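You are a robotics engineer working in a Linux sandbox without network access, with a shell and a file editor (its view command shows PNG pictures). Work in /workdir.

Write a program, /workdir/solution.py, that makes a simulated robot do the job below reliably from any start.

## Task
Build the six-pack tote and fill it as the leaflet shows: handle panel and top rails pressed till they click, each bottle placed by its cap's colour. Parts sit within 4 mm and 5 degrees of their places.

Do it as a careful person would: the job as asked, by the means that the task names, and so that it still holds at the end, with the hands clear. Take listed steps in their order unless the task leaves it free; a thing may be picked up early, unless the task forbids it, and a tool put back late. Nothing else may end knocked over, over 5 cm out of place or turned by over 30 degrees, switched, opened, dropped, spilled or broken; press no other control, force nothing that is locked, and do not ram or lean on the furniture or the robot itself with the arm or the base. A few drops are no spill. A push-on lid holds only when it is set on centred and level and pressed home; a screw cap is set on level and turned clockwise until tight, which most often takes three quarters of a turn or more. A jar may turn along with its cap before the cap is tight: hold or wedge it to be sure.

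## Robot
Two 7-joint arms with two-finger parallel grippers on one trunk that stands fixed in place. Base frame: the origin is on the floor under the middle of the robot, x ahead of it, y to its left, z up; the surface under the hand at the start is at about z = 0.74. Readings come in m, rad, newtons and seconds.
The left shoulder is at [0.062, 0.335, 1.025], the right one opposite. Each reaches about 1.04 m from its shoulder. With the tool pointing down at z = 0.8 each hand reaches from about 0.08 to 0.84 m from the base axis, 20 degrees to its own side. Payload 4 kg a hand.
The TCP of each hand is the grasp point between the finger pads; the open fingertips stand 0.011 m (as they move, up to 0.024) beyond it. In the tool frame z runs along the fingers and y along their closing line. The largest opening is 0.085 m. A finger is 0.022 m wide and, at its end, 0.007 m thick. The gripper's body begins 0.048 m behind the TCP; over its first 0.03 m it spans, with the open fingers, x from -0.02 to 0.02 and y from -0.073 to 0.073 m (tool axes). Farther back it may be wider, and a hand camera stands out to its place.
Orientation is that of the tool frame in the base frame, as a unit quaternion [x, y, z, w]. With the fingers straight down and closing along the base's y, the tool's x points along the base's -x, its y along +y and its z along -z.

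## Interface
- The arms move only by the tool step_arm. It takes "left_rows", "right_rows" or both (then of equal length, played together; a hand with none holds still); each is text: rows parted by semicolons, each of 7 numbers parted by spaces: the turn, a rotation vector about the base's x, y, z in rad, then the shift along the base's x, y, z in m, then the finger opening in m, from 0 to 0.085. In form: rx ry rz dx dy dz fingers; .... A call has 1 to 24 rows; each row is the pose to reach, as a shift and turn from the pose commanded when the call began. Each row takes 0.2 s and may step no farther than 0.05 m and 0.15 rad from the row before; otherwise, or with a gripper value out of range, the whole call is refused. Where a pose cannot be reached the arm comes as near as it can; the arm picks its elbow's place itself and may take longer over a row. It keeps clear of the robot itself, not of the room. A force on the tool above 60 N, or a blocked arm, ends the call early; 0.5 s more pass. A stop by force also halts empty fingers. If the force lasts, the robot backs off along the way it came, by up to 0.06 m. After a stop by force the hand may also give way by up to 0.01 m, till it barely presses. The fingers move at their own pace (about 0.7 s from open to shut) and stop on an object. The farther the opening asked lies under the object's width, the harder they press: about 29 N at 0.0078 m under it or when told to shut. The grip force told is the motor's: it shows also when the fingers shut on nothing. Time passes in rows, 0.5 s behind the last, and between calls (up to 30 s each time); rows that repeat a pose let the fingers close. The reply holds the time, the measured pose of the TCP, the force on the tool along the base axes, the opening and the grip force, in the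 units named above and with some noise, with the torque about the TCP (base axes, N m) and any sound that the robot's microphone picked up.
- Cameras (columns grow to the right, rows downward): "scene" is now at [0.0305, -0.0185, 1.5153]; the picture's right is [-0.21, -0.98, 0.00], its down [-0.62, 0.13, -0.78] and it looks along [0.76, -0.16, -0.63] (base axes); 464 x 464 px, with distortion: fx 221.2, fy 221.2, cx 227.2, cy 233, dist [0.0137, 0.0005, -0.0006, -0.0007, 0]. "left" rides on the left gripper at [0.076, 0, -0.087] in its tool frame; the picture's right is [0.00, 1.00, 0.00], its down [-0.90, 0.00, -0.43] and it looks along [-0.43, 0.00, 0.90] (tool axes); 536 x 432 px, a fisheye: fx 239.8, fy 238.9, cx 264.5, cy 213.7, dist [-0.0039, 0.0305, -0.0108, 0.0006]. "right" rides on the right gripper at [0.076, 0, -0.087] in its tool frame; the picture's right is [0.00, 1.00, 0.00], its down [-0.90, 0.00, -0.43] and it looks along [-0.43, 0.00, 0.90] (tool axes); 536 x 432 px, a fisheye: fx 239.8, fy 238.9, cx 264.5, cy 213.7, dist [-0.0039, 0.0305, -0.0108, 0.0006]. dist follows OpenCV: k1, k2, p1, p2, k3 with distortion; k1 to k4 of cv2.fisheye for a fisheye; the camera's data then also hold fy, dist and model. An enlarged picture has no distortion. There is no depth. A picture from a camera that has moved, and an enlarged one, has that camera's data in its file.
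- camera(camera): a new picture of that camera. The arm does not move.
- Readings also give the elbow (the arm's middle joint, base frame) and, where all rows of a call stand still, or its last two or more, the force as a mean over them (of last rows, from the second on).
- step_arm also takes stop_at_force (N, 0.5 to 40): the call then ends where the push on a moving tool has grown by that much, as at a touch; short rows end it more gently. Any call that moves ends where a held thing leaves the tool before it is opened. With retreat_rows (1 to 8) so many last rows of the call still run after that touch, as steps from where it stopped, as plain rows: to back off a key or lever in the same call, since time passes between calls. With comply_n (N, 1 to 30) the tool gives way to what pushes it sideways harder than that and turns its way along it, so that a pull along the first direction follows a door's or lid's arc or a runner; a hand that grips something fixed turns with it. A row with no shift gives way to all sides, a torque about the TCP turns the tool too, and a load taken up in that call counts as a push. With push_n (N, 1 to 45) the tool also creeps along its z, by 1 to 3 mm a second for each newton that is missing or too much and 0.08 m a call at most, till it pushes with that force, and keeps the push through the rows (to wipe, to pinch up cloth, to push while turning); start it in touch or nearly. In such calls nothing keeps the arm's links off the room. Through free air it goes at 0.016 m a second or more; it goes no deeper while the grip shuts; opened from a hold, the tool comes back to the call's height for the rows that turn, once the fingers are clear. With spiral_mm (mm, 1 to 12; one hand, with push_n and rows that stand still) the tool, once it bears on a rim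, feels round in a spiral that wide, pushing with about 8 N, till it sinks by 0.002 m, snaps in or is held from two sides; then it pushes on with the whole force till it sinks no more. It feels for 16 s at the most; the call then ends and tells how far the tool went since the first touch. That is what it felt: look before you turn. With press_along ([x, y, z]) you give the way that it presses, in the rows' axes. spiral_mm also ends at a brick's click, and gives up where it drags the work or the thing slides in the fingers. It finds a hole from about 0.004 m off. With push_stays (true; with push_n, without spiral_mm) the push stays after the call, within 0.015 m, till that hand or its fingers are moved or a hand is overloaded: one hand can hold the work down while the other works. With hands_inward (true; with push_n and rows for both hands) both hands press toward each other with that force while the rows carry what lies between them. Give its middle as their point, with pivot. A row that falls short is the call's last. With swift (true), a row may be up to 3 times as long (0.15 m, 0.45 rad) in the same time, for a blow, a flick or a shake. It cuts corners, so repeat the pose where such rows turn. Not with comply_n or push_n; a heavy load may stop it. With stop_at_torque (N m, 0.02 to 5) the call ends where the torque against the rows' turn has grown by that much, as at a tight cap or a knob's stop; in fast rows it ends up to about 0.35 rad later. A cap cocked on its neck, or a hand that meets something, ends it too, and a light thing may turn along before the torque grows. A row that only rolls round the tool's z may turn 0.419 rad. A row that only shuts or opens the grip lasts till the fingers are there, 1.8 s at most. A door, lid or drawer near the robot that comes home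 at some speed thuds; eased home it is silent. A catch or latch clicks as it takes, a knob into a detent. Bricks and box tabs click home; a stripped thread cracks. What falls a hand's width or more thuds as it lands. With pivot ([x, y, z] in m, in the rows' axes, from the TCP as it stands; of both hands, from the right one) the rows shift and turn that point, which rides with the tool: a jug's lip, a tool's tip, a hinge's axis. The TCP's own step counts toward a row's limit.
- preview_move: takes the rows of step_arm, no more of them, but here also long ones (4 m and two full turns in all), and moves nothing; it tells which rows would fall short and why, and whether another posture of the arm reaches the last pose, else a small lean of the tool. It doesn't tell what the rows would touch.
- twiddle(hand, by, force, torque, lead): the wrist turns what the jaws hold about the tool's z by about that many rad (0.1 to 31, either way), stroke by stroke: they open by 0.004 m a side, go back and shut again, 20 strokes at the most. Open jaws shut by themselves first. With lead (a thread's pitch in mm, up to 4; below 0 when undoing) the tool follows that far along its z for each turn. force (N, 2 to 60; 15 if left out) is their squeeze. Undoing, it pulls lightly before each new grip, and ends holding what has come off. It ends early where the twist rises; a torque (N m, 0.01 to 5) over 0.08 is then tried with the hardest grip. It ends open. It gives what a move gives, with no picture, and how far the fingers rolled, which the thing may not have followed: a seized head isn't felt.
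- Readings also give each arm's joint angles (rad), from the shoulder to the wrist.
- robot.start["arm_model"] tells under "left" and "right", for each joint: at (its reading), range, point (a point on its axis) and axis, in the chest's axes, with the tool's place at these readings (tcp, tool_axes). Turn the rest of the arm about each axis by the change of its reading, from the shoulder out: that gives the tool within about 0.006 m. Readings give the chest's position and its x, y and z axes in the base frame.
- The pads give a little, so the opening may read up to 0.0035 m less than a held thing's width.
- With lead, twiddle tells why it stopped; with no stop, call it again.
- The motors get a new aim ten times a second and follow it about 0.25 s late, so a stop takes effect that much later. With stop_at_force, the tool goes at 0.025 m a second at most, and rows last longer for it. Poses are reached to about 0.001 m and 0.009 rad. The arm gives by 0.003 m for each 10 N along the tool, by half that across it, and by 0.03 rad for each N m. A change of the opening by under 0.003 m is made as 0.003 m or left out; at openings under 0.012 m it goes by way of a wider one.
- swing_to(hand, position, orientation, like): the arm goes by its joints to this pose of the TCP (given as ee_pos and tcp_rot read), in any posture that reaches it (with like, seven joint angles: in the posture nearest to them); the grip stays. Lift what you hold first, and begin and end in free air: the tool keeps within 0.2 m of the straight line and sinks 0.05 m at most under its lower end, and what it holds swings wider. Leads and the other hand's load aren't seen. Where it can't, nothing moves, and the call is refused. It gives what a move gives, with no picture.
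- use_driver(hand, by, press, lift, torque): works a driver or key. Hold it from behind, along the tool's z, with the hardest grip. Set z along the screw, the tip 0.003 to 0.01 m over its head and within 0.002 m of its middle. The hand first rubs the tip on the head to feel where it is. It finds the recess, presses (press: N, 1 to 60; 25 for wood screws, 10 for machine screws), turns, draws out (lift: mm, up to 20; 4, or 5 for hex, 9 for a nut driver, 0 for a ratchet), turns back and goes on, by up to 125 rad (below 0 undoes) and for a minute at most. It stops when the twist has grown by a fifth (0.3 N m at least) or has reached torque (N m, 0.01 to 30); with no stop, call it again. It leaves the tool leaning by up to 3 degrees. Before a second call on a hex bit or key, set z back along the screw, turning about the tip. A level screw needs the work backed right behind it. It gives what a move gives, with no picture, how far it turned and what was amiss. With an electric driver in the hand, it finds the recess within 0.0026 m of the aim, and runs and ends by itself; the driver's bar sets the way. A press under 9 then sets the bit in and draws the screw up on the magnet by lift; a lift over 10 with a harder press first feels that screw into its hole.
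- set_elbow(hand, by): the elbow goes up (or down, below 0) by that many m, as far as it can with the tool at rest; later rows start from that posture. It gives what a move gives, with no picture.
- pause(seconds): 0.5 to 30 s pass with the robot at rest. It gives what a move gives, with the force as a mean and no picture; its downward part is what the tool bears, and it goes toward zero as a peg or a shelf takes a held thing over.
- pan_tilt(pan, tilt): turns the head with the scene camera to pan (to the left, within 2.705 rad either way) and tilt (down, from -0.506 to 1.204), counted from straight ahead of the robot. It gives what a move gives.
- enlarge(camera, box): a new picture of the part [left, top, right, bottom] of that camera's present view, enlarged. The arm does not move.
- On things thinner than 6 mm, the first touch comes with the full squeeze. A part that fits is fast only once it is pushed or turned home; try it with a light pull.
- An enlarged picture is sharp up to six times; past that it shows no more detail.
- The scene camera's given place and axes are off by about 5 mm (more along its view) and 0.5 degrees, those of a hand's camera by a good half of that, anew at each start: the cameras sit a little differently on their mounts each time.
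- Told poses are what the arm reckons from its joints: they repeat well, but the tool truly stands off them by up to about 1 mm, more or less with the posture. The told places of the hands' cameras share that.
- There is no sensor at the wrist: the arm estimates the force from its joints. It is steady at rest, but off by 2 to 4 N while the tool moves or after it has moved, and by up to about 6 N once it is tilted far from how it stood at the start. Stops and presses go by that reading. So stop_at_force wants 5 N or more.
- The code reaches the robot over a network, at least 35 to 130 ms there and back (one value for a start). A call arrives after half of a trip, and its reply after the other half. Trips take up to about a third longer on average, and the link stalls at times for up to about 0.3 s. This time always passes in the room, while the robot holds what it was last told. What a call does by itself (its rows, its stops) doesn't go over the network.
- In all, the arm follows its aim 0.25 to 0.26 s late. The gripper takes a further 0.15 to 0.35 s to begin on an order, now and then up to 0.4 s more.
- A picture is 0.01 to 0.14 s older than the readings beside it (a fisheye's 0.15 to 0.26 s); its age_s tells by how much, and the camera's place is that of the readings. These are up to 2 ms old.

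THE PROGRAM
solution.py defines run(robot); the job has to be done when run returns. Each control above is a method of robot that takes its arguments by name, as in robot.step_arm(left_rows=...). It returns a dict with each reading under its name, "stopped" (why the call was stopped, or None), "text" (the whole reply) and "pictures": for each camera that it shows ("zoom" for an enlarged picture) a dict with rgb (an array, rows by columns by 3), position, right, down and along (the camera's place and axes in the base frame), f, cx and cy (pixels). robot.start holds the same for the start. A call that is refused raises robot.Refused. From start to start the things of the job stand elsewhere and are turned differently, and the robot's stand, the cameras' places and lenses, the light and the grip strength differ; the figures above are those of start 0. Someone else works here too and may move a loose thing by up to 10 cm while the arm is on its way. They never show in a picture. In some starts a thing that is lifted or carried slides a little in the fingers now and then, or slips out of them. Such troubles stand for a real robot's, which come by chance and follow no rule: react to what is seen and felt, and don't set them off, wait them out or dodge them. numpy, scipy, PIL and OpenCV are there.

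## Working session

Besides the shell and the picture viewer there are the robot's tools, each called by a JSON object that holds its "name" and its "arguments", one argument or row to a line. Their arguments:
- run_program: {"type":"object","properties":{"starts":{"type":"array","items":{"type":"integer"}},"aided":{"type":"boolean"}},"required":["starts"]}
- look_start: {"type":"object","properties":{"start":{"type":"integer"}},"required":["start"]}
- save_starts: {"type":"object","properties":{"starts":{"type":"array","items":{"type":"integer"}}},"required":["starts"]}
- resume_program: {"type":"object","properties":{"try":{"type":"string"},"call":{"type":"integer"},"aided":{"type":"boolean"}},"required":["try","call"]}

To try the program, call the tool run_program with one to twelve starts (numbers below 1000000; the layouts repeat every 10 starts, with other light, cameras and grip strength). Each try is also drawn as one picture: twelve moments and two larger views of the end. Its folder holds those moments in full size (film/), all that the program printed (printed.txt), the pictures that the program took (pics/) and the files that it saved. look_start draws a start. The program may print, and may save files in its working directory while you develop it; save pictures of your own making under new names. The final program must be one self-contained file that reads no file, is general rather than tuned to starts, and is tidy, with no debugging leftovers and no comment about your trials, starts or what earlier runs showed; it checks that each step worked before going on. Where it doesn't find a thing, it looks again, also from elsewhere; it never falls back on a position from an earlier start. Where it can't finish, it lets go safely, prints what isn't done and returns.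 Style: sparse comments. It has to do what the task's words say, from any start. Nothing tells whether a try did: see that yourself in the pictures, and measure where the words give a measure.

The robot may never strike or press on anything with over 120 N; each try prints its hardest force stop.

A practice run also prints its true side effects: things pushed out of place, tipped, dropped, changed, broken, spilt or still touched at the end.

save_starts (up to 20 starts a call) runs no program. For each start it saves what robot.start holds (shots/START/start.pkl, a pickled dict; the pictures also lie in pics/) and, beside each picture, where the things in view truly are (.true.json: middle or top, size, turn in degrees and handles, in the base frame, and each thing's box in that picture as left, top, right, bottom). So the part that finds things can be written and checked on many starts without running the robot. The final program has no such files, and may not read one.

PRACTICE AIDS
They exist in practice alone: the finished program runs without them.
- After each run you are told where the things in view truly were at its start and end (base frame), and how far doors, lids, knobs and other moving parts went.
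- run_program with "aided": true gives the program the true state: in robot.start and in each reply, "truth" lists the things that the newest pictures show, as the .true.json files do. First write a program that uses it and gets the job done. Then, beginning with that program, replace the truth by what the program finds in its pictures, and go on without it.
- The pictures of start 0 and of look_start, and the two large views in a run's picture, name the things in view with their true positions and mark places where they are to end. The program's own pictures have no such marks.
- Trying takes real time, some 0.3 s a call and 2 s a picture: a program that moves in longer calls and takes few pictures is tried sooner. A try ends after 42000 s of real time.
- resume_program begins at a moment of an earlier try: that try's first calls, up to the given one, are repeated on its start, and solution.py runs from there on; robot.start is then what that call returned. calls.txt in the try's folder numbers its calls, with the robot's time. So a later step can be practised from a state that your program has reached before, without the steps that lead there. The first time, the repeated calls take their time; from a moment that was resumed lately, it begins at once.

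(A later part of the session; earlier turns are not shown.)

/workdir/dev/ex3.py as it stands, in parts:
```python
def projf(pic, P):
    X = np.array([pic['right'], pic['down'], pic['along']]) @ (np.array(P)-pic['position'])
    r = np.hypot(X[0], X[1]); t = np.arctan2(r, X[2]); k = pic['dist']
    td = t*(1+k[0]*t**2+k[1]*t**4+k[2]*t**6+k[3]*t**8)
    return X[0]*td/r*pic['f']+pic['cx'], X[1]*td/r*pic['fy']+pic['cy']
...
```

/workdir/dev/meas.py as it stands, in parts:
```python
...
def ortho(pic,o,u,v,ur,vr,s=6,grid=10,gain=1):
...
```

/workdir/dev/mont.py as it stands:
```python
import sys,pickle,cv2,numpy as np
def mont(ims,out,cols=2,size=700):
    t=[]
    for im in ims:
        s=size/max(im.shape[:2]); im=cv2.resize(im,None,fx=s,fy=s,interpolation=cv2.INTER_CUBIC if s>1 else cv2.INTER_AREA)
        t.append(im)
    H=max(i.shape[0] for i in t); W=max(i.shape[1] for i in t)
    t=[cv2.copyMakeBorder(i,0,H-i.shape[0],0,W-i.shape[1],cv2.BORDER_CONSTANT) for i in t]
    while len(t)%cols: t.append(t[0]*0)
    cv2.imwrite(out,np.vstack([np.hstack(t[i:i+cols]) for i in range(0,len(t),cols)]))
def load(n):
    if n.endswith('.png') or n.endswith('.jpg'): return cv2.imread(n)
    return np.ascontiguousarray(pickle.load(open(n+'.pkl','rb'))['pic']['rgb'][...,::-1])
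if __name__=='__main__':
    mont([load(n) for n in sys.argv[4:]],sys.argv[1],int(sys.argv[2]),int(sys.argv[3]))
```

View /tmp/a.png

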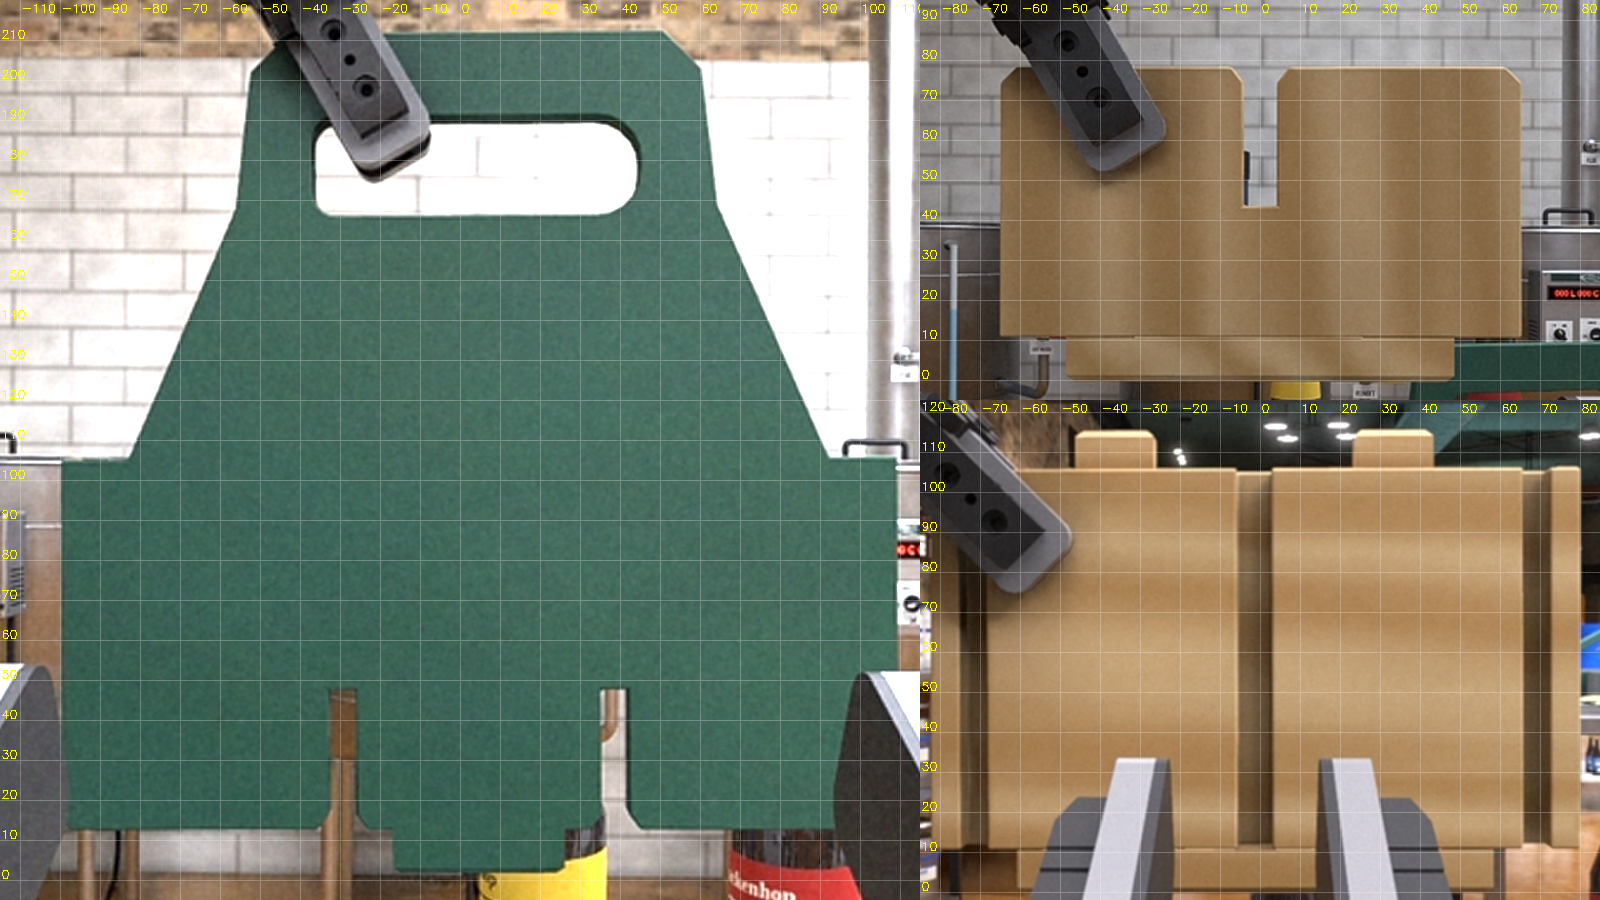

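View /tmp/b.png

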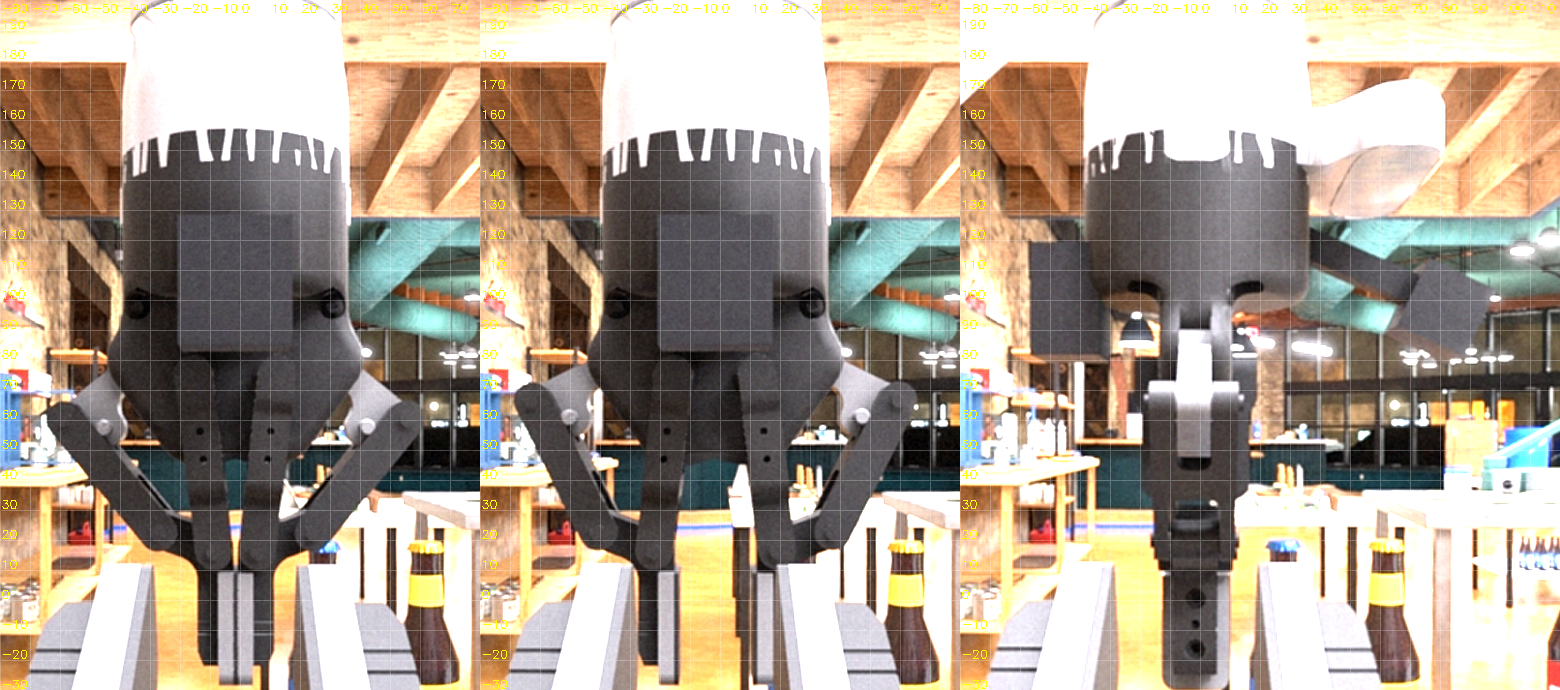

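```bash
mkdir -p /workdir/src; cd /workdir/src; cat > a_geom.py <<'EOF'
"""Builds the six-pack tote shown on the leaflet and fills it with the six bottles."""
import cv2
import numpy as np
from scipy.spatial import ConvexHull
from scipy.spatial.transform import Rotation

MM = 0.001
DEG = np.pi / 180
UP = np.array([0.0, 0.0, 1.0])
HANDS = ("left", "right")


class Trouble(Exception):
    """A step did not work out."""


# ---------------------------------------------------------------- poses

def pose(p=(0, 0, 0), R=None):
    T = np.eye(4)
    T[:3, 3] = p
    if R is not None:
        T[:3, :3] = R
    return T


def turn(axis, degrees):
    return Rotation.from_euler(axis, degrees, degrees=True).as_matrix()


def flat(x, y, z, yaw=0.0):
    return pose((x, y, z), turn("z", yaw))


def inv(T):
    return pose(-T[:3, :3].T @ T[:3, 3], T[:3, :3].T)


def apply(T, points):
    return np.asarray(points) @ T[:3, :3].T + T[:3, 3]


def shifted(T, by):
    return pose(T[:3, 3] + by, T[:3, :3])


def nudged(T, d):
    """T shifted by d[:3] and turned by d[3:] about its origin, in its own axes."""
    return T @ pose(d[:3], Rotation.from_rotvec(d[3:]).as_matrix())


def offset(A, B):
    """The nudge that takes A to B."""
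    D = inv(A) @ B
    return np.r_[D[:3, 3], Rotation.from_matrix(D[:3, :3]).as_rotvec()]


def apart(A, B):
    """Distance in mm and angle in degrees between two poses."""
    d = offset(A, B)
    return np.linalg.norm(d[:3]) / MM, np.linalg.norm(d[3:]) / DEG


def between(A, B, s):
    rot = Rotation.from_matrix(B[:3, :3] @ A[:3, :3].T).as_rotvec()
    return pose(A[:3, 3] + s * (B[:3, 3] - A[:3, 3]), Rotation.from_rotvec(s * rot).as_matrix() @ A[:3, :3])


def yaw_of(T):
    return np.arctan2(T[1, 0], T[0, 0]) / DEG


def wrap(degrees, period=360):
    return (degrees + period / 2) % period - period / 2


def unit(v):
    return v / (np.linalg.norm(v, axis=-1, keepdims=True) + 1e-12)


def pointing(heading, lean, roll=0.0):
    """Tool axes with the fingers leaning from straight down toward heading, camera on top."""
    return turn("z", heading) @ turn("y", -lean) @ np.diag([1.0, -1.0, -1.0]) @ turn("z", roll)


def spread(x, y, z, rx, ry, rz):
    """Standard deviations of a pose, given in mm and degrees."""
    return np.array([x * MM, y * MM, z * MM, rx * DEG, ry * DEG, rz * DEG])


EOF
cat > b_shapes.py <<'EOF'
# ---------------------------------------------------------------- shapes (drawn in mm)

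class Shape:
    """Convex solids for hiding and bumping, and the edges that a camera sees."""

    def __init__(self, colour=None):
        self.colour = colour
        self.solids, self.corners, self.edges = [], [], []
        self.profile = None

    def solid(self, points):
        points = np.array(points, float) * MM
        planes = ConvexHull(points).equations
        self.solids.append(planes[np.unique(planes.round(5), axis=0, return_index=True)[1]])
        self.corners.append(points)
        return self

    def block(self, xs, ys, zs):
        return self.solid([(x, y, z) for x in xs for y in ys for z in zs])

    def slab(self, outline, half):
        return self.solid([(x, y, z) for x, z in outline for y in (-half, half)])

    def edge(self, a, b, normal, other):
        self.edges.append([np.array(a) * MM, np.array(b) * MM, normal, other])

    def prism(self, outline, ends, axis, faces=(True, True), sides=True):
        """Edges of an anticlockwise outline drawn out along y (axis 1) or z (axis 2)."""
        def lift(p, w):
            return np.insert(np.array(p, float), axis, w)

        outline = np.array(outline, float)
        steps = np.roll(outline, -1, 0) - outline
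        normals = unit(np.c_[steps[:, 1], -steps[:, 0]])
        for i, (a, step, n) in enumerate(zip(outline, steps, normals)):
            for w, sign, wanted in zip(ends, (-1, 1), faces):
                if wanted and np.linalg.norm(step) > 3:
                    self.edge(lift(a, w), lift(a + step, w), lift(n, 0), lift((0, 0), sign))
            if sides and n @ normals[i - 1] < 0.8:
                self.edge(lift(a, ends[0]), lift(a, ends[1]), lift(n, 0), lift(normals[i - 1], 0))
        return self

    def slot(self, x, y, half_x, half_y, z):
        return self.prism(rectangle(half_x, half_y, x, y)[::-1], (z, z), 2, (False, True), False)

    @property
    def hull(self):
        return np.vstack(self.corners)


def rectangle(half_x, half_y, x=0, y=0):
    return [(x - half_x, y - half_y), (x + half_x, y - half_y), (x + half_x, y + half_y), (x - half_x, y + half_y)]


def mirrored(right_half):
    return list(right_half) + [(-x, z) for x, z in reversed(right_half)]


TONGUE, WALL, SLAT_HEIGHT, RAIL_HEIGHT, FLOOR_HEIGHT = 11, 98, 32, 12, 16
END_AT, DIVIDER_AT, SLAT_AT, TENON_AT = 108, 35, 71, 36
BOTTLE_HEIGHT = 226


def floor_shape():
    s = Shape("wood").block((-84, 84), (-124, 124), (-FLOOR_HEIGHT, 0))
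    s.prism(rectangle(84, 124), (-FLOOR_HEIGHT, 0), 2).slot(0, 0, 4.3, 22.4, 0)
    for side in (-1, 1):
        s.slot(0, side * END_AT, 60.4, 6.4, 0).slot(0, side * DIVIDER_AT, 50.4, 3.4, 0)
    return s


def end_shape():
    s = Shape("wood").block((-82, 82), (-6, 6), (0, WALL)).block((-60, 60), (-6, 6), (-TONGUE, 0))
    section = [(-82, -6), (82, -6), (82, 6)]
    for x, half in ((SLAT_AT, 3.5), (0, 4.5), (-SLAT_AT, 3.5)):
        section += [(x + half, 6), (x + half, 0), (x - half, 0), (x - half, 6)]
    s.prism(section + [(-82, 6)], (0, WALL), 2, (False, True))
    for x, side in ((-71, -1), (71, 1)):
        s.edge((x - 11, -6, 0), (x + 11, -6, 0), (0, -1, 0), (0, 0, -1))
        s.block((side * TENON_AT - 10, side * TENON_AT + 10), (-3, 3), (WALL, WALL + 9))
        s.prism(rectangle(10, 3, side * TENON_AT), (WALL, WALL + 8.3), 2, (False, True))
    return s.prism(rectangle(60, 6), (-TONGUE + 0.7, 0), 2, (True, False))


def divider_shape():
    s = Shape("wood").block((-67.5, 67.5), (-3, 3), (0, 35)).block((-50, 50), (-3, 3), (-TONGUE, 0))
    for side in (-1, 1):
        s.slab([(side * x, z) for x, z in ((4.5, 35), (67.5, 35), (67.5, 66), (63.5, 70), (7.5, 70), (4.5, 66))], 3)
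    half = [(50, 0.7 - TONGUE), (50, 0), (67.5, 0), (67.5, 66), (63.5, 70), (7.5, 70), (4.5, 66), (4.5, 35)]
    return s.prism(mirrored(half), (-3, 3), 1)


def handle_shape():
    s = Shape("green").block((-22, 22), (-4, 4), (-TONGUE, 0)).block((-107.5, 107.5), (-4, 4), (35.5, 95))
    s.block((-31.5, 31.5), (-4, 4), (0, 36)).slab(mirrored([(90, 95), (62.5, 158)]), 4)
    s.slab(mirrored([(59.5, 184), (58, 195), (48, 205)]), 4)
    for side in (-1, 1):
        s.block((side * 38.5, side * 107.5), (-4, 4), (0, 36))
        s.slab([(side * x, z) for x, z in ((43, 158), (62, 158), (59.5, 184), (43, 184))], 4)
    half = [(22, 0.7 - TONGUE), (22, 0), (28.5, 0), (31.5, 4), (31.5, 35.5), (38.5, 35.5), (38.5, 4), (41.5, 0),
            (107.5, 0), (107.5, 95), (90, 95), (62, 159), (58, 195), (48, 205)]
    s.prism(mirrored(half), (-4, 4), 1)
    for z, facing in ((158, 1), (184, -1)):
        for y in (-4, 4):
            s.edge((-30, y, z), (30, y, z), (0, 0, facing), (0, np.sign(y), 0))
    return s


def bar_shape(colour, half_x, half_y, height):
    s = Shape(colour).block((-half_x, half_x), (-half_y, half_y), (0, height))
    return s.prism(rectangle(half_x, half_y), (0, height), 2)


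def rail_shape():
    s = bar_shape("green", 82, 10, RAIL_HEIGHT)
    for side in (-1, 1):
        s.slot(side * TENON_AT, 0, 10.4, 3.4, RAIL_HEIGHT)
    return s


def bottle_shape():
    s = Shape()
    profile = [(29, 0), (30.5, 4), (30.5, 120), (28, 135), (16, 170), (13, 216), (15, 219), (13.5, BOTTLE_HEIGHT)]
    s.profile = np.array(profile) * MM
    ring = np.arange(12) * np.pi / 6
    for piece in (profile[:5], profile[4:]):
        s.solid([(r * np.cos(a), r * np.sin(a), z) for r, z in piece for a in ring])
    return s


FLOOR, END, DIVIDER, HANDLE = floor_shape(), end_shape(), divider_shape(), handle_shape()
PLAIN_SLAT, NAME_SLAT = bar_shape("wood", 107.5, 3, SLAT_HEIGHT), bar_shape("green", 107.5, 3, SLAT_HEIGHT)
RAIL, BOTTLE = rail_shape(), bottle_shape()
PANEL_RACK, SLAT_RACK = bar_shape("rack", 75, 95, 17), bar_shape("rack", 60, 100, 16)


def gripper_shape(width):
    """The hand in its tool frame at this opening."""
    half = width / MM / 2
    tip = 24 - 13 * (half / 42.5) ** 2.5
    elbow, elbow_z = 62.5 + 0.45 * half - 0.005 * half ** 2, -66 - 0.4 * half
    s = Shape()
    for side in (-1, 1):
        def piece(x, outline):
            s.solid([(sx * x, side * y, z) for y, z in outline for sx in (-1, 1)])

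        piece(11, rectangle(3.5, 19, half + 3.5, tip - 19))
        piece(8, rectangle(6.3, 17, half + 6.3, tip - 23))
        piece(14, [(half + 2, tip - 38), (half + 13, tip - 38), (half + 31, tip - 44), (half + 34, tip - 50),
                   (half + 2, tip - 53)])
        piece(19, [(half + 2, tip - 41), (half + 14, tip - 41), (20, -80), (7, -80)])
        piece(16, [(half + 22, tip - 50), (half + 34, tip - 46), (elbow, elbow_z + 5), (elbow, elbow_z - 4),
                   (elbow - 10, elbow_z - 6)])
        piece(12, [(elbow - 20, elbow_z + 12), (elbow - 8, elbow_z - 6), (35, -90), (25, -75)])
    s.solid([(x, side * y, z) for x in (-20, 20) for side in (-1, 1) for y, z in ((20, -48), (42, -78), (38, -100))])
    ring = np.arange(10) * np.pi / 5
    s.solid([(r * np.cos(a), r * np.sin(a), z) for r, z in ((39, -98), (42, -200), (48, -310)) for a in ring])
    s.block((-56, -30), (-17, 17), (-122, -82)).block((36, 87), (-46, 46), (-177, -130))
    return s.solid([(x, y, z) for y in (-17, 17) for x, z in ((66, -94), (90, -82), (103, -105), (78, -118), (38, -128))])


def surface_points(shape, step):
    """Points along all edges of the solids of a shape."""
    points = []
    for corners, planes in zip(shape.corners, shape.solids):
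        on = np.abs(corners @ planes[:, :3].T + planes[:, 3]) < 1e-5
        for i, j in zip(*np.nonzero(np.triu(on.astype(int) @ on.T >= 2, 1))):
            count = int(np.linalg.norm(corners[i] - corners[j]) / step) + 2
            points.append(np.linspace(corners[i], corners[j], count))
    return np.vstack(points)


def hidden(eye, points, bodies, grow):
    """Which points a body, grown by so much, hides from the eye."""
    out = np.zeros(len(points), bool)
    for shape, T in bodies:
        back = inv(T)
        start = apply(back, eye)
        rays = apply(back, points) - start
        for planes in shape.solids:
            height = planes[:, :3] @ start + planes[:, 3] - grow
            rate = rays @ planes[:, :3].T
            rate[np.abs(rate) < 1e-12] = 1e-12
            reach = -height / rate
            enter = np.where(rate < 0, reach, 0).max(1)
            leave = np.where(rate > 0, reach, 1).min(1)
            out |= (enter < leave) & (enter < 1)
    return out


def gap(points, bodies):
    """About how far the nearest of the points stays outside the bodies."""
    least = 1.0
    for shape, T in bodies:
        local = apply(inv(T), points)
        hull = shape.hull
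        local = local[((local > hull.min(0) - 0.03) & (local < hull.max(0) + 0.03)).all(1)]
        if len(local):
            for planes in shape.solids:
                least = min(least, (local @ planes[:, :3].T + planes[:, 3]).max(1).min())
    return min(least, 0.03)


EOF
cd /workdir/dev; python3 - <<'EOF'
exec(open('meas.py').read())
import glob
ims=[]
for s in range(10):
    st=pickle.load(open(f'../shots/{s}/start.pkl','rb')); pic=st['pictures']['scene']
    im=ortho(pic,[0,0,.74],[0,-1,0],[1,0,0],(-550,850),(400,1250),s=.55,grid=100,gain=1.3)
    ims.append(im)
cv2.imwrite('/tmp/a.png',np.vstack([np.hstack(ims[i:i+2]) for i in range(0,10,2)]))
EOF
```

```text
(no output)
```

View /tmp/a.png

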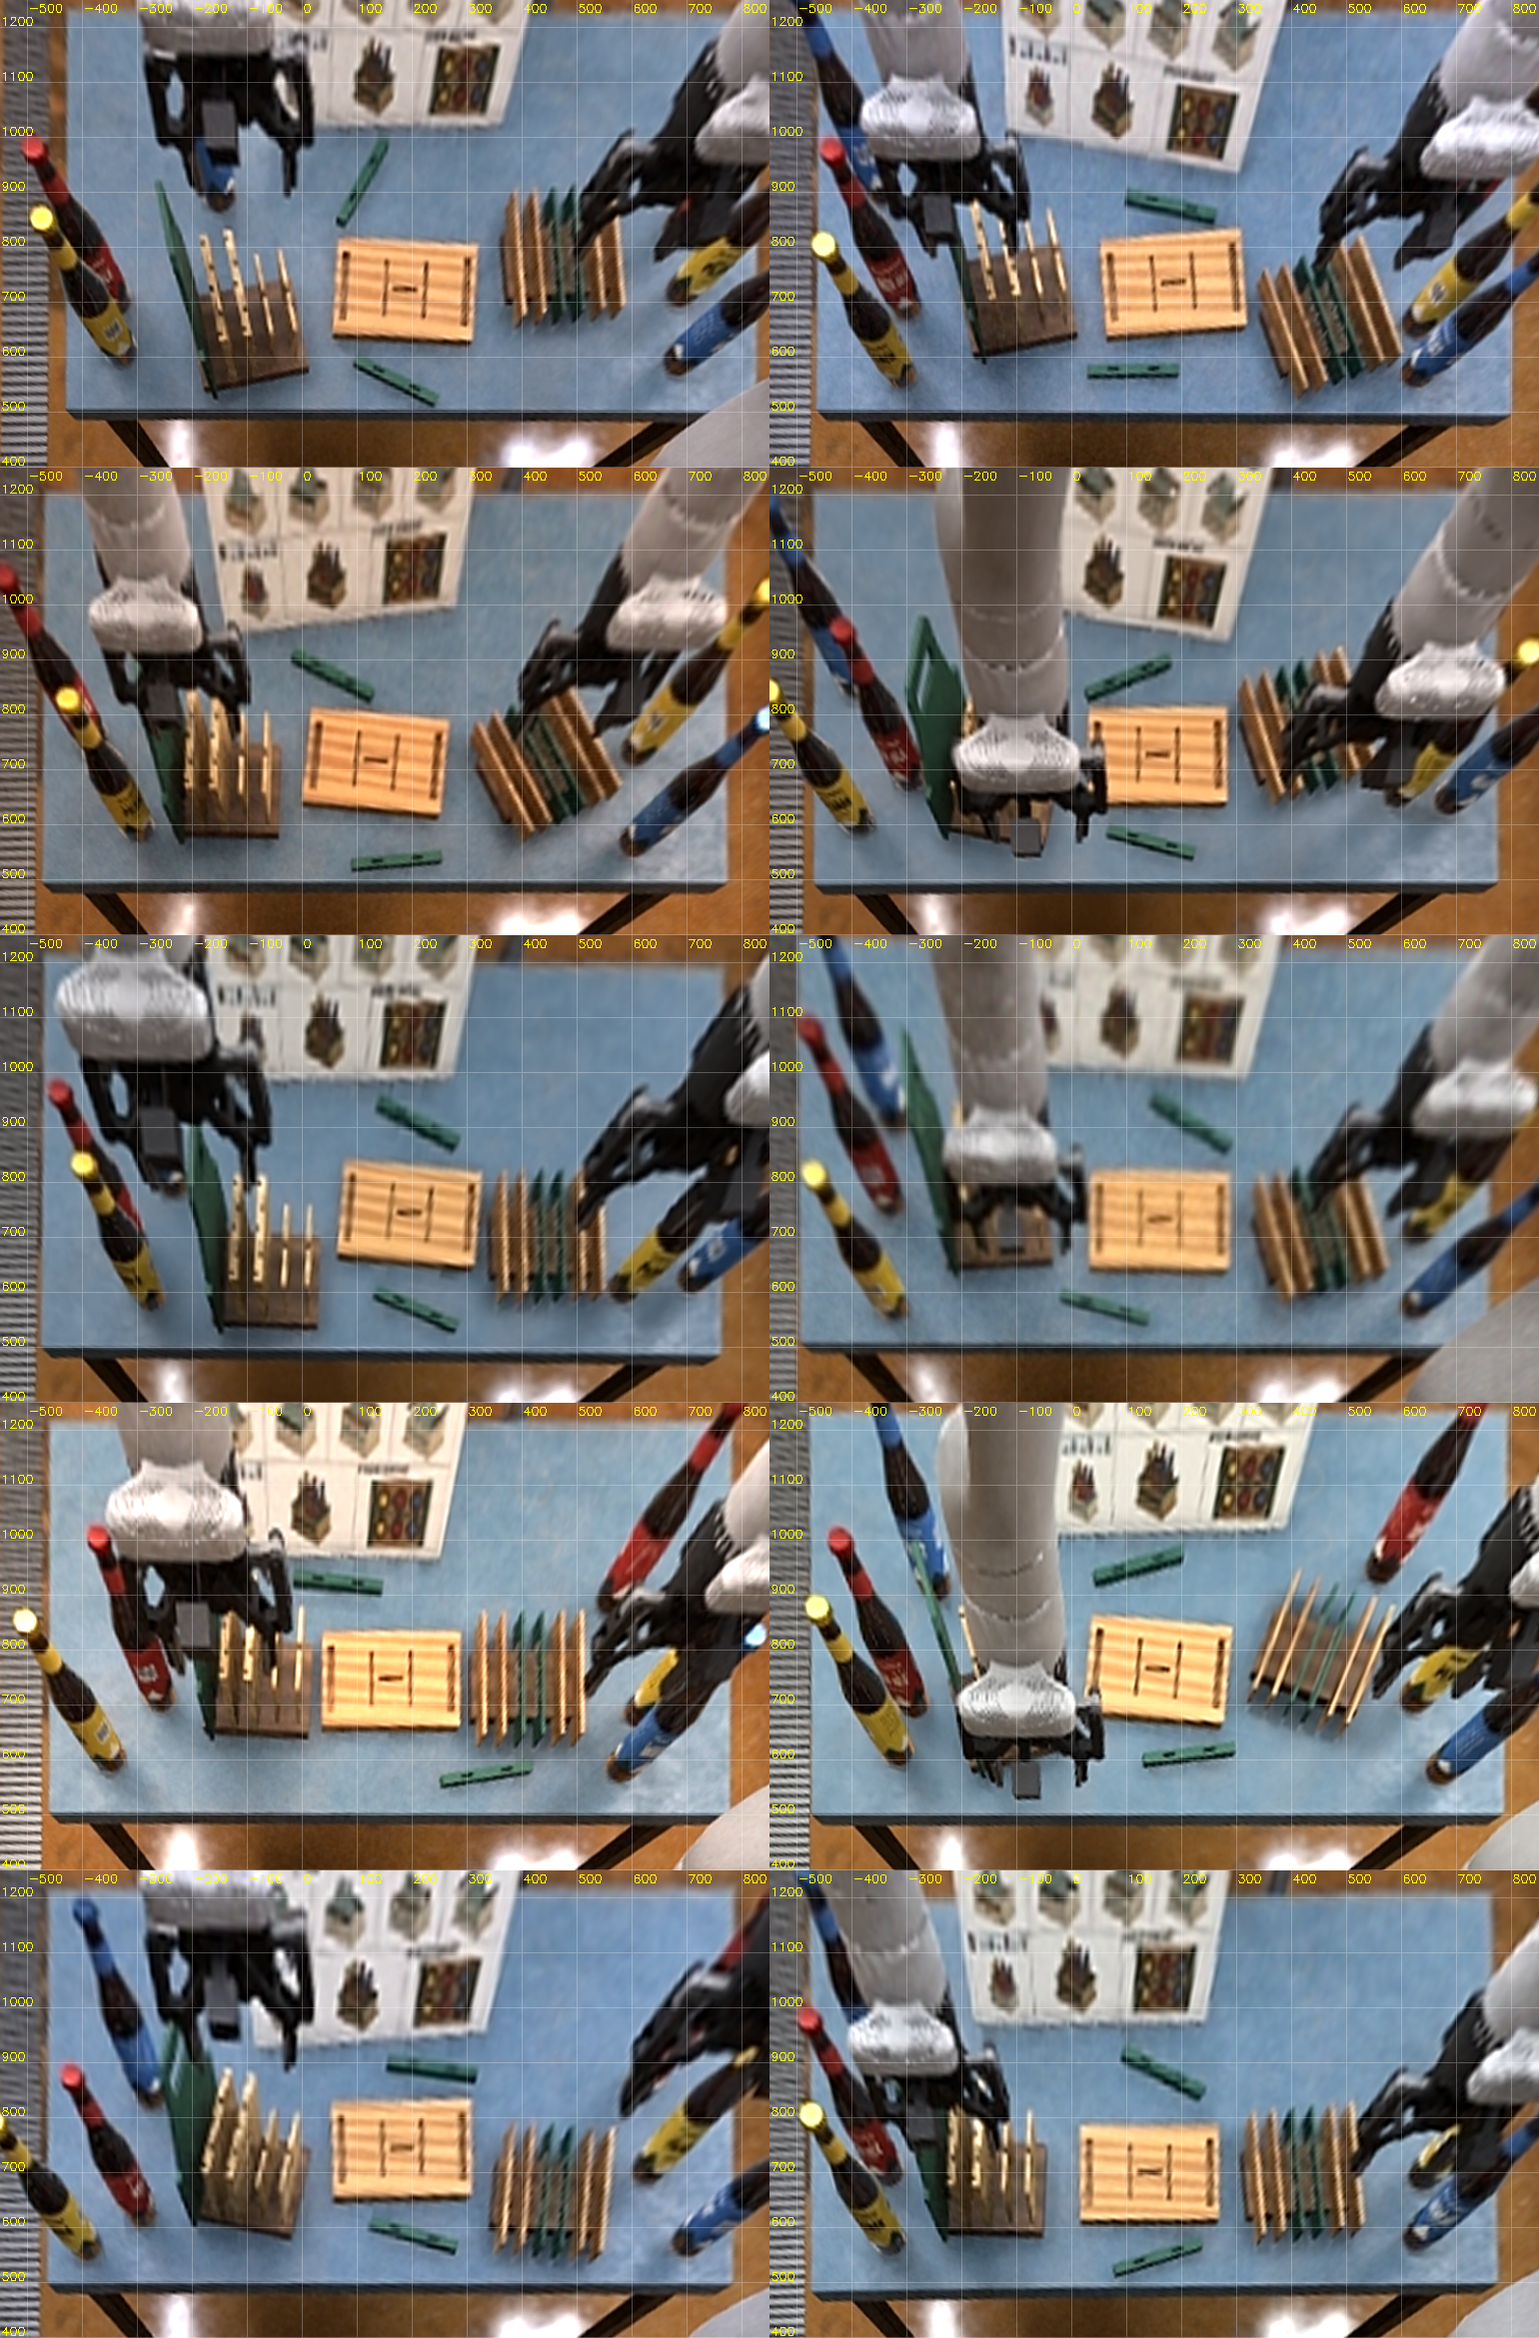

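```bash
cd /workdir/src; cat > c_vision.py <<'EOF'
# ---------------------------------------------------------------- pictures and edge fitting

class View:
    """A picture with the place of its camera."""

    def __init__(self, picture, camera, mount=np.zeros(6), white=np.ones(3), blockers=()):
        self.picture, self.camera, self.white, self.blockers = picture, camera, white, list(blockers)
        axes = np.array([picture["right"], picture["down"], picture["along"]]).T
        self.told = pose(picture["position"], Rotation.from_matrix(axes).as_matrix())
        self.T = nudged(self.told, mount)
        self.f = np.array([picture["f"], picture.get("fy", picture["f"])])
        self.centre = np.array([picture["cx"], picture["cy"]])
        self.image = cv2.GaussianBlur(picture["rgb"].astype(np.float32), (0, 0), 0.6)
        self.size = np.array(self.image.shape[1::-1])

    def pixels(self, local):
        x, y, z = np.moveaxis(local, -1, 0)
        model, k = self.picture.get("model"), self.picture.get("dist")
        if model == "fisheye":
            r = np.hypot(x, y) + 1e-12
            t = np.arctan2(r, z)
            scale = t * (1 + k[0] * t ** 2 + k[1] * t ** 4 + k[2] * t ** 6 + k[3] * t ** 8) / r
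            scale = np.where(t < 1.05, scale, 1e3 / r)
        else:
            scale = 1 / np.maximum(z, 1e-4)
            if model == "radial":
                r2 = np.minimum((x * x + y * y) * scale ** 2, 9)
                scale = scale * (1 + k[0] * r2 + k[1] * r2 ** 2)
        return np.stack([x * scale, y * scale], -1) * self.f + self.centre

    def project(self, points):
        return self.pixels(apply(inv(self.T), points))

    def rays(self, pixels):
        """Directions of the pixels of an enlarged picture."""
        xy = (np.asarray(pixels, float) - self.centre) / self.f
        return unit(np.concatenate([xy, np.ones_like(xy[..., :1])], -1) @ self.T[:3, :3].T)

    def inside(self, pixels, margin=3):
        return ((pixels > margin) & (pixels < self.size - 1 - margin)).all(-1)

    def colours(self, pixels, image=None):
        grid = pixels.reshape(len(pixels), -1, 2).astype(np.float32)
        image = self.image if image is None else image
        out = np.concatenate([cv2.remap(image, part, None, cv2.INTER_LINEAR, borderMode=cv2.BORDER_REPLICATE)
                              for part in np.array_split(grid, len(grid) // 30000 + 1)])
        return out.reshape(pixels.shape[:-1] + image.shape[2:])

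    def likeness(self, rgb, colour):
        """From 0 to 1, how much these pixel values look like a material."""
        r, g, b = np.moveaxis(np.log(rgb / self.white + 4), -1, 0)

        def above(x, low, high):
            return np.clip((x - low) / (high - low), 0, 1)

        if colour == "wood":
            return above(r - b, 0.15, 0.35) * above(r - g, 0.0, 0.08) * above(g - b, 0.03, 0.13)
        if colour == "rack":
            return above(r - b, 0.05, 0.2) * above(r - g, 0.03, 0.12)
        if colour == "green":
            return above(g - r, 0.12, 0.3) * above(g - b, -0.06, 0.04)
        if colour == "table":
            return above(b - r, 0.1, 0.25) * above(b - g, 0.0, 0.08) * above(r - b, -1.0, -0.8)
        return np.ones(rgb.shape[:-1])


class Body:
    """Shapes that move as one, with a pose and how far that may be off."""

    def __init__(self, pieces, T, doubt):
        self.pieces = [(pieces, np.eye(4))] if isinstance(pieces, Shape) else pieces
        self.T, self.doubt = T.copy(), doubt
        self.support, self.seen, self.error = 0.0, 0, doubt

    def placed(self):
        return [(shape, self.T @ T) for shape, T in self.pieces]


def outline_samples(shape, T, view, spacing):
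    """Points on the edges of a shape that face the camera: place, direction, and the way into the shape."""
    eye = apply(inv(T), view.T[:3, 3])
    if shape.profile is not None:
        rows = []
        for (r0, z0), (r1, z1) in zip(shape.profile[:-1], shape.profile[1:]):
            slope = (r1 - r0) / (z1 - z0)
            for s in np.arange(0.5, (z1 - z0) / (5 * MM)) * 5 * MM:
                r, z = r0 + slope * s, z0 + s
                cosine = (r + slope * (eye[2] - z)) / np.hypot(eye[0], eye[1])
                if abs(cosine) < 0.97:
                    for a in np.arctan2(eye[1], eye[0]) + np.arccos(cosine) * np.array([-1, 1]):
                        out = np.array([np.cos(a), np.sin(a), 0])
                        rows.append([r * out + z * UP, unit(slope * out + UP), -out])
        for r, z in shape.profile[[0, -1]]:
            for a in np.arange(24) * np.pi / 12:
                out = np.array([np.cos(a), np.sin(a), 0])
                if (out @ (eye - r * out) > 0) == (z == 0) and eye[2] > z + 0.03:
                    rows.append([r * out + z * UP, np.cross(UP, out), -out])
        points, along, inward = np.array(rows).reshape(-1, 3, 3).transpose(1, 0, 2)
        return apply(T, points), along @ T[:3, :3].T, inward @ T[:3, :3].T
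    a, b, first, second = np.array(shape.edges).transpose(1, 0, 2)
    sight = unit(eye - (a + b) / 2)
    facing = np.maximum((first * sight).sum(1), (second * sight).sum(1)) > 0.02
    a, b, inward = a[facing], b[facing], -unit(first + second)[facing]
    length = np.linalg.norm(view.project(apply(T, a)) - view.project(apply(T, b)), axis=1)
    count = np.minimum(np.minimum(length / spacing, np.linalg.norm(b - a, axis=1) / (2 * MM)) + 0.5, 40).astype(int)
    index = np.repeat(np.arange(len(a)), count)
    share = (np.arange(len(index)) - np.repeat(np.cumsum(count) - count, count) + 0.5) / count[index]
    points = a[index] + (0.03 + 0.94 * share[:, None]) * (b - a)[index]
    return apply(T, points), unit(b - a)[index] @ T[:3, :3].T, inward[index] @ T[:3, :3].T


class Edges:
    """The visible edge points of a body in a view, and the steps in the picture near each."""
    STEP, PEAKS = 0.5, 6

    def __init__(self, body, view, obstacles, reach, spacing):
        found = [(*outline_samples(shape, T, view, spacing), shape.colour) for shape, T in body.placed()]
        points, along, inward = (np.vstack([f[i] for f in found]) for i in range(3))
        colour = np.concatenate([[str(f[3])] * len(f[0]) for f in found])
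        eye = view.T[:3, 3]
        keep = view.inside(view.project(points), 5)
        keep[keep] = ~hidden(eye, points[keep] - 0.5 * MM * inward[keep], obstacles, -0.4 * MM)
        keep[keep] = ~hidden(eye, points[keep], view.blockers, 2.5 * MM)
        self.points, along, inward, colour = points[keep], along[keep], inward[keep], colour[keep]
        self.body, self.view, self.count = body, view, int(keep.sum())
        if not self.count:
            return
        self.pixels = view.project(self.points)
        tangent = unit(view.project(self.points + 1e-4 * along) - self.pixels)
        self.normal = tangent[:, ::-1] * (1, -1)
        self.normal *= np.where(((view.project(self.points + 1e-4 * inward) - self.pixels) * self.normal).sum(1) > 0,
                                -1, 1)[:, None]
        pull = np.stack([((view.project(self.points + 1e-5 * e) - self.pixels) * self.normal).sum(1) / 1e-5
                         for e in np.eye(3)], 1)
        self.scale = np.linalg.norm(pull, axis=1) * MM
        self.by_body, self.by_view = self.lever(pull, body.T), -self.lever(pull, view.T)
        self.find_steps(tangent, colour, min(reach * np.median(self.scale) + 3, 45))

    def lever(self, pull, T):
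        return np.c_[pull @ T[:3, :3], np.cross(self.points - T[:3, 3], pull) @ T[:3, :3]]

    def find_steps(self, tangent, colour, reach):
        marks = np.arange(-int(reach / self.STEP) - 4, int(reach / self.STEP) + 5) * self.STEP
        line = self.pixels[:, None] + marks[:, None] * self.normal[:, None]
        rgb = np.mean([self.view.colours(line + s * tangent[:, None]) for s in (-2, -1, 0, 1, 2)], 0)
        rise = np.linalg.norm(rgb[:, 2:] - rgb[:, :-2], axis=2)
        left, middle, right = rise[:, 2:-4], rise[:, 3:-3], rise[:, 4:-2]
        place = marks[4:-4] + self.STEP * (left - right) / np.minimum(2 * (left + right - 2 * middle), -1e-6)
        strength = np.maximum(middle / (rgb[:, 4:-4].mean(2) + 40) - 0.015, 0)
        strength = strength / (strength + 0.06) * ((middle > left) & (middle >= right))
        for name in set(colour):
            rows = colour == name
            strength[rows] *= 0.1 + 0.9 * np.maximum(self.view.likeness(rgb[rows, :-8], name),
                                                     self.view.likeness(rgb[rows, 2:-6], name))
        best = np.argsort(-strength, axis=1)[:, :self.PEAKS]
        self.strength = np.take_along_axis(strength, best, 1)
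        self.steps = np.where(self.strength > 0, np.take_along_axis(place, best, 1), 1e3)


def fit(views, bodies, others=(), reach=(4.0, 1.5, 1.0), view_doubt=None, spacing=7.0):
    """Moves the bodies (and, given a doubt, the cameras) till their edges lie on those in the views.

    Each entry of reach is one round and tells how far, in mm, it searches.
    """
    movers = list(bodies) + (list(views) if view_doubt is not None else [])
    doubt = np.concatenate([b.doubt for b in bodies] + [view_doubt] * (len(movers) - len(bodies)))
    first = [m.T.copy() for m in movers]
    rng = np.random.default_rng(0)
    for distance in reach:
        obstacles = [piece for b in bodies for piece in b.placed()] + list(others)
        sets = [Edges(b, v, obstacles, distance, spacing * (1.5 if distance > 3 else 1)) for v in views for b in bodies]
        sets = [e for e in sets if e.count]
        if not sets:
            break
        J = np.zeros((sum(e.count for e in sets), len(doubt)))
        owner = np.concatenate([[bodies.index(e.body)] * e.count for e in sets])
        row = 0
        for e in sets:
            for mover, block in ((e.body, e.by_body), (e.view, e.by_view)):
                if mover in movers:
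                    J[row:row + e.count, 6 * movers.index(mover):][:, :6] = block
            row += e.count
        J *= doubt
        steps, strength, scale = (np.concatenate([getattr(e, key) for e in sets]) for key in ("steps", "strength", "scale"))
        fine = np.hypot(0.6, 0.3 * scale)
        moved = np.concatenate([offset(a, m.T) for a, m in zip(first, movers)]) / doubt

        def score(x, blur):
            near = strength * np.exp(-0.5 * ((steps - (J @ x)[:, None]) / blur[:, None]) ** 2)
            return near.max(1).sum() - 2 * np.sum((x + moved) ** 2)

        def climb(x, blurs):
            for blur in blurs:
                for _ in range(3):
                    miss = steps - (J @ x)[:, None]
                    near = strength ** 2 * np.exp(-0.5 * (miss / blur[:, None]) ** 2)
                    near /= near.sum(1, keepdims=True) + 0.1
                    weight = 0.25 * near.sum(1) / blur ** 2
                    H = J.T @ (J * weight[:, None]) + np.eye(len(x))
                    x = x + np.linalg.solve(H, J.T @ (0.25 * (near * miss).sum(1) / blur ** 2) - x - moved)
            return x, H

        wide = np.hypot(fine, 0.25 * distance * scale)
        starts = [np.zeros(len(doubt))]
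        if distance > 2:
            guesses = rng.normal(size=(600, len(doubt)))
            guesses *= np.minimum(1, distance * rng.uniform(0.3, 1, 600) / np.abs(guesses @ J.T / scale).max(1))[:, None]
            starts += sorted(guesses, key=lambda x: -score(x, wide))[:8]
        results = [climb(x, (wide, (wide + fine) / 2, fine)) for x in starts] + [climb(starts[0], (fine, fine))]
        x, H = max(results, key=lambda r: score(r[0], fine))
        error = np.sqrt(np.diag(np.linalg.inv(H))) * doubt
        hit = (np.minimum(strength / 0.4, 1) * (np.abs(steps - (J @ x)[:, None]) < 1.5 * fine[:, None])).max(1)
        for i, mover in enumerate(movers):
            mover.T = nudged(mover.T, (x * doubt)[6 * i:6 * i + 6])
            if i < len(bodies):
                mover.seen, mover.error = int((owner == i).sum()), error[6 * i:6 * i + 6]
                mover.support = hit[owner == i].sum() / max(mover.seen, 1)
    return bodies


EOF
cd /workdir/dev; cat > off.py <<'EOF'
import pickle,glob,time
for f in sorted(glob.glob('/workdir/src/[a-y]_*.py')): exec(compile(open(f).read(),f,'exec'))
exec(open('/workdir/dev/mont.py').read().split("if __name__")[0])
np.set_printoptions(precision=3,suppress=True,linewidth=200)
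def L(n): return pickle.load(open(n+'.pkl','rb'))
def tool(d,h): return pose(d['state'][h+'_ee_pos'],Rotation.from_quat(d['state'][h+'_tcp_rot']).as_matrix())
def V(n,mount=np.zeros(6)):
    d=L(n); bl=[(gripper_shape(d['state'][h+'_gripper_width']),tool(d,h)) for h in HANDS]
    if d['cam']!='scene':
        for h,b in zip(HANDS,bl):
            if h==d['cam']: b[0].solids=b[0].solids[:-1]
    v=View(d['pic'],d['cam'],mount,blockers=bl); v.d=d; return v
def draw(view,bodies,others=(),s=2,gain=1.2):
    im=cv2.resize(np.clip(view.picture['rgb'][...,::-1]*gain,0,255).astype(np.uint8),None,fx=s,fy=s,interpolation=cv2.INTER_CUBIC)
    obs=[p for b in bodies for p in b.placed()]+list(others)
    for b in bodies:
        e=Edges(b,view,obs,1.5,7)
        if not e.count: continue
        ok=((np.abs(e.steps)<1.5*np.hypot(.6,.3*e.scale)[:,None])*e.strength).max(1)>.25
        for p,o in zip(e.pixels,ok): cv2.circle(im,tuple(np.round(((p+.5)*s-.5)*8).astype(int)),10,(0,255,0) if o else (0,0,255),-1,cv2.LINE_AA,3)
    return im
def residuals(views,body,others=(),minn=3):
    """per model edge: mean outward residual in mm"""
    for shape,T in body.placed():
        E=np.array(shape.edges); out={}
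        for v in views:
            e=Edges(body,v,body.placed()+list(others),1.5,4)
            if not e.count: continue
            P=apply(inv(T),e.points)
            w=e.strength*np.exp(-.5*(e.steps/(1.0*e.scale[:,None]))**2); k=w.argmax(1); r=e.steps[np.arange(e.count),k]/e.scale; ok=w.max(1)>.25
            for i,(a,b,n1,n2) in enumerate(E):
                t=np.clip((P-a)@(b-a)/np.sum((b-a)**2),0,1); on=(np.linalg.norm(a+t[:,None]*(b-a)-P,axis=1)<1e-5)&ok
                if on.sum()>=minn: out.setdefault(i,[]).append('%+.2f(%d)'%(np.median(r[on]),on.sum()))
        for i in sorted(out): print(np.round(E[i,0]/MM,1),np.round(E[i,1]/MM,1),' '.join(out[i]))
def show(T): return '[%.1f %.1f %.1f] rpy %s'%(*(T[:3,3]/MM),np.round(Rotation.from_matrix(T[:3,:3]).as_euler('xyz',degrees=True),2))
EOF
python3 - <<'EOF'
exec(open('off.py').read())
D='../runs/004_start1/'
for n in ['floor_full','floor_z','floor_z1','floor_z2','floor_s','slats_z','rail_z']:
    v=V(D+n); b=Body(FLOOR,flat(.719,-.164,.756,5),spread(5,5,5,1,1,1)); t=time.time()
    fit([v],[b],reach=(8,3,1.5,1)); print(n,show(b.T),'%.2f'%b.support,b.seen,b.error/spread(1,1,1,1,1,1),'%.2fs'%(time.time()-t))
vs=[V(D+n) for n in ['floor_z','floor_z1','floor_z2']]
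b=Body(FLOOR,flat(.719,-.164,.756,5),spread(5,5,5,1,1,1)); fit(vs,[b],reach=(8,3,1.5,1)); residuals(vs,b)
r=Body(RAIL,b.T@flat(.125,.005,-.016,72),spread(10,10,1,.2,.2,3)); fit(vs[:1],[r],reach=(20,8,3,1.5,1)); print(show(inv(b.T)@r.T),r.support); residuals(vs[:1],r,minn=1)
mont([draw(vs[0],[b,r]),draw(vs[2],[b])],'/tmp/a.png',2,800)
EOF
```

```text
floor_full [719.1 -163.3 747.4] rpy [-0.07 -0.13  4.39] 1.00 158 [0.25  0.223 0.491 0.383 0.475 0.18 ] 0.05s
floor_z [718.6 -164.0 747.3] rpy [ 0.03 -0.22  4.41] 1.00 285 [0.126 0.1   0.212 0.179 0.224 0.088] 0.07s
floor_z1 [718.6 -164.0 747.3] rpy [0.16 0.41 4.4 ] 1.00 157 [0.185 0.172 0.948 0.384 0.715 0.15 ] 0.05s
floor_z2 [718.6 -164.1 747.5] rpy [0.03 0.82 4.4 ] 1.00 188 [0.113 0.105 0.492 0.816 0.775 0.141] 0.05s
floor_s [721.9 -165.1 748.3] rpy [ 0.1  -0.11  4.35] 1.00 414 [0.099 0.085 0.122 0.089 0.124 0.069] 0.08s
slats_z [719.8 -163.5 747.2] rpy [0.29 0.13 4.52] 0.96 164 [0.417 0.463 1.01  0.402 0.574 0.248] 0.05s
rail_z [720.0 -165.5 747.4] rpy [ 0.05 -0.09  4.39] 1.00 119 [0.125 0.16  0.714 0.472 0.546 0.114] 0.04s
[ -84. -124.    0.] [  84. -124.    0.] +0.03(16)
[  84. -124.    0.] [ 84. 124.   0.] -0.06(40) -0.17(22) -0.22(24)
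[ 84. 124.   0.] [-84. 124.   0.] +0.13(18) -0.03(18)
[-84. 124.   0.] [ -84. -124.    0.] -0.08(37)
[-4.3 22.4  0. ] [ 4.3 22.4  0. ] -0.36(4) -0.34(4) -0.35(4)
[ 4.3 22.4  0. ] [  4.3 -22.4   0. ] -0.33(19) -0.27(17) -0.29(22)
[  4.3 -22.4   0. ] [ -4.3 -22.4   0. ] -0.25(4) -0.26(4)
[ -4.3 -22.4   0. ] [-4.3 22.4  0. ] -0.11(19) -0.21(17) -0.21(22)
[ -60.4 -101.6    0. ] [  60.4 -101.6    0. ] -0.00(13)
[  60.4 -101.6    0. ] [  60.4 -114.4    0. ] -0.54(5)
[  60.4 -114.4    0. ] [ -60.4 -114.4    0. ] -0.17(13)
[-50.4 -31.6   0. ] [ 50.4 -31.6   0. ] -0.03(40) +0.03(26)
[ 50.4 -31.6   0. ] [ 50.4 -38.4   0. ] -0.38(3) -0.28(3)
[ 50.4 -38.4   0. ] [-50.4 -38.4   0. ] -0.03(40) -0.08(26)
[-50.4 -38.4   0. ] [-50.4 -31.6   0. ] -0.27(3)
[-60.4 114.4   0. ] [ 60.4 114.4   0. ] -0.20(13) -0.11(13)
[ 60.4 114.4   0. ] [ 60.4 101.6   0. ] -0.60(5) -0.39(6)
[ 60.4 101.6   0. ] [-60.4 101.6   0. ] -0.00(13) -0.11(13)
[-50.4  38.4   0. ] [50.4 38.4  0. ] -0.19(40) -0.11(23) -0.06(27)
[50.4 38.4  0. ] [50.4 31.6  0. ] -0.33(3) -0.30(3) -0.28(3)
[50.4 31.6  0. ] [-50.4  31.6   0. ] +0.01(40) -0.06(23) -0.12(27)
[-50.4  31.6   0. ] [-50.4  38.4   0. ] -0.33(3)
[126.4 4.6 -16.0] rpy [ 0.    0.   72.77] 0.250234
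[-82. -10.  12.] [ 82. -10.  12.] -0.00(39)
```

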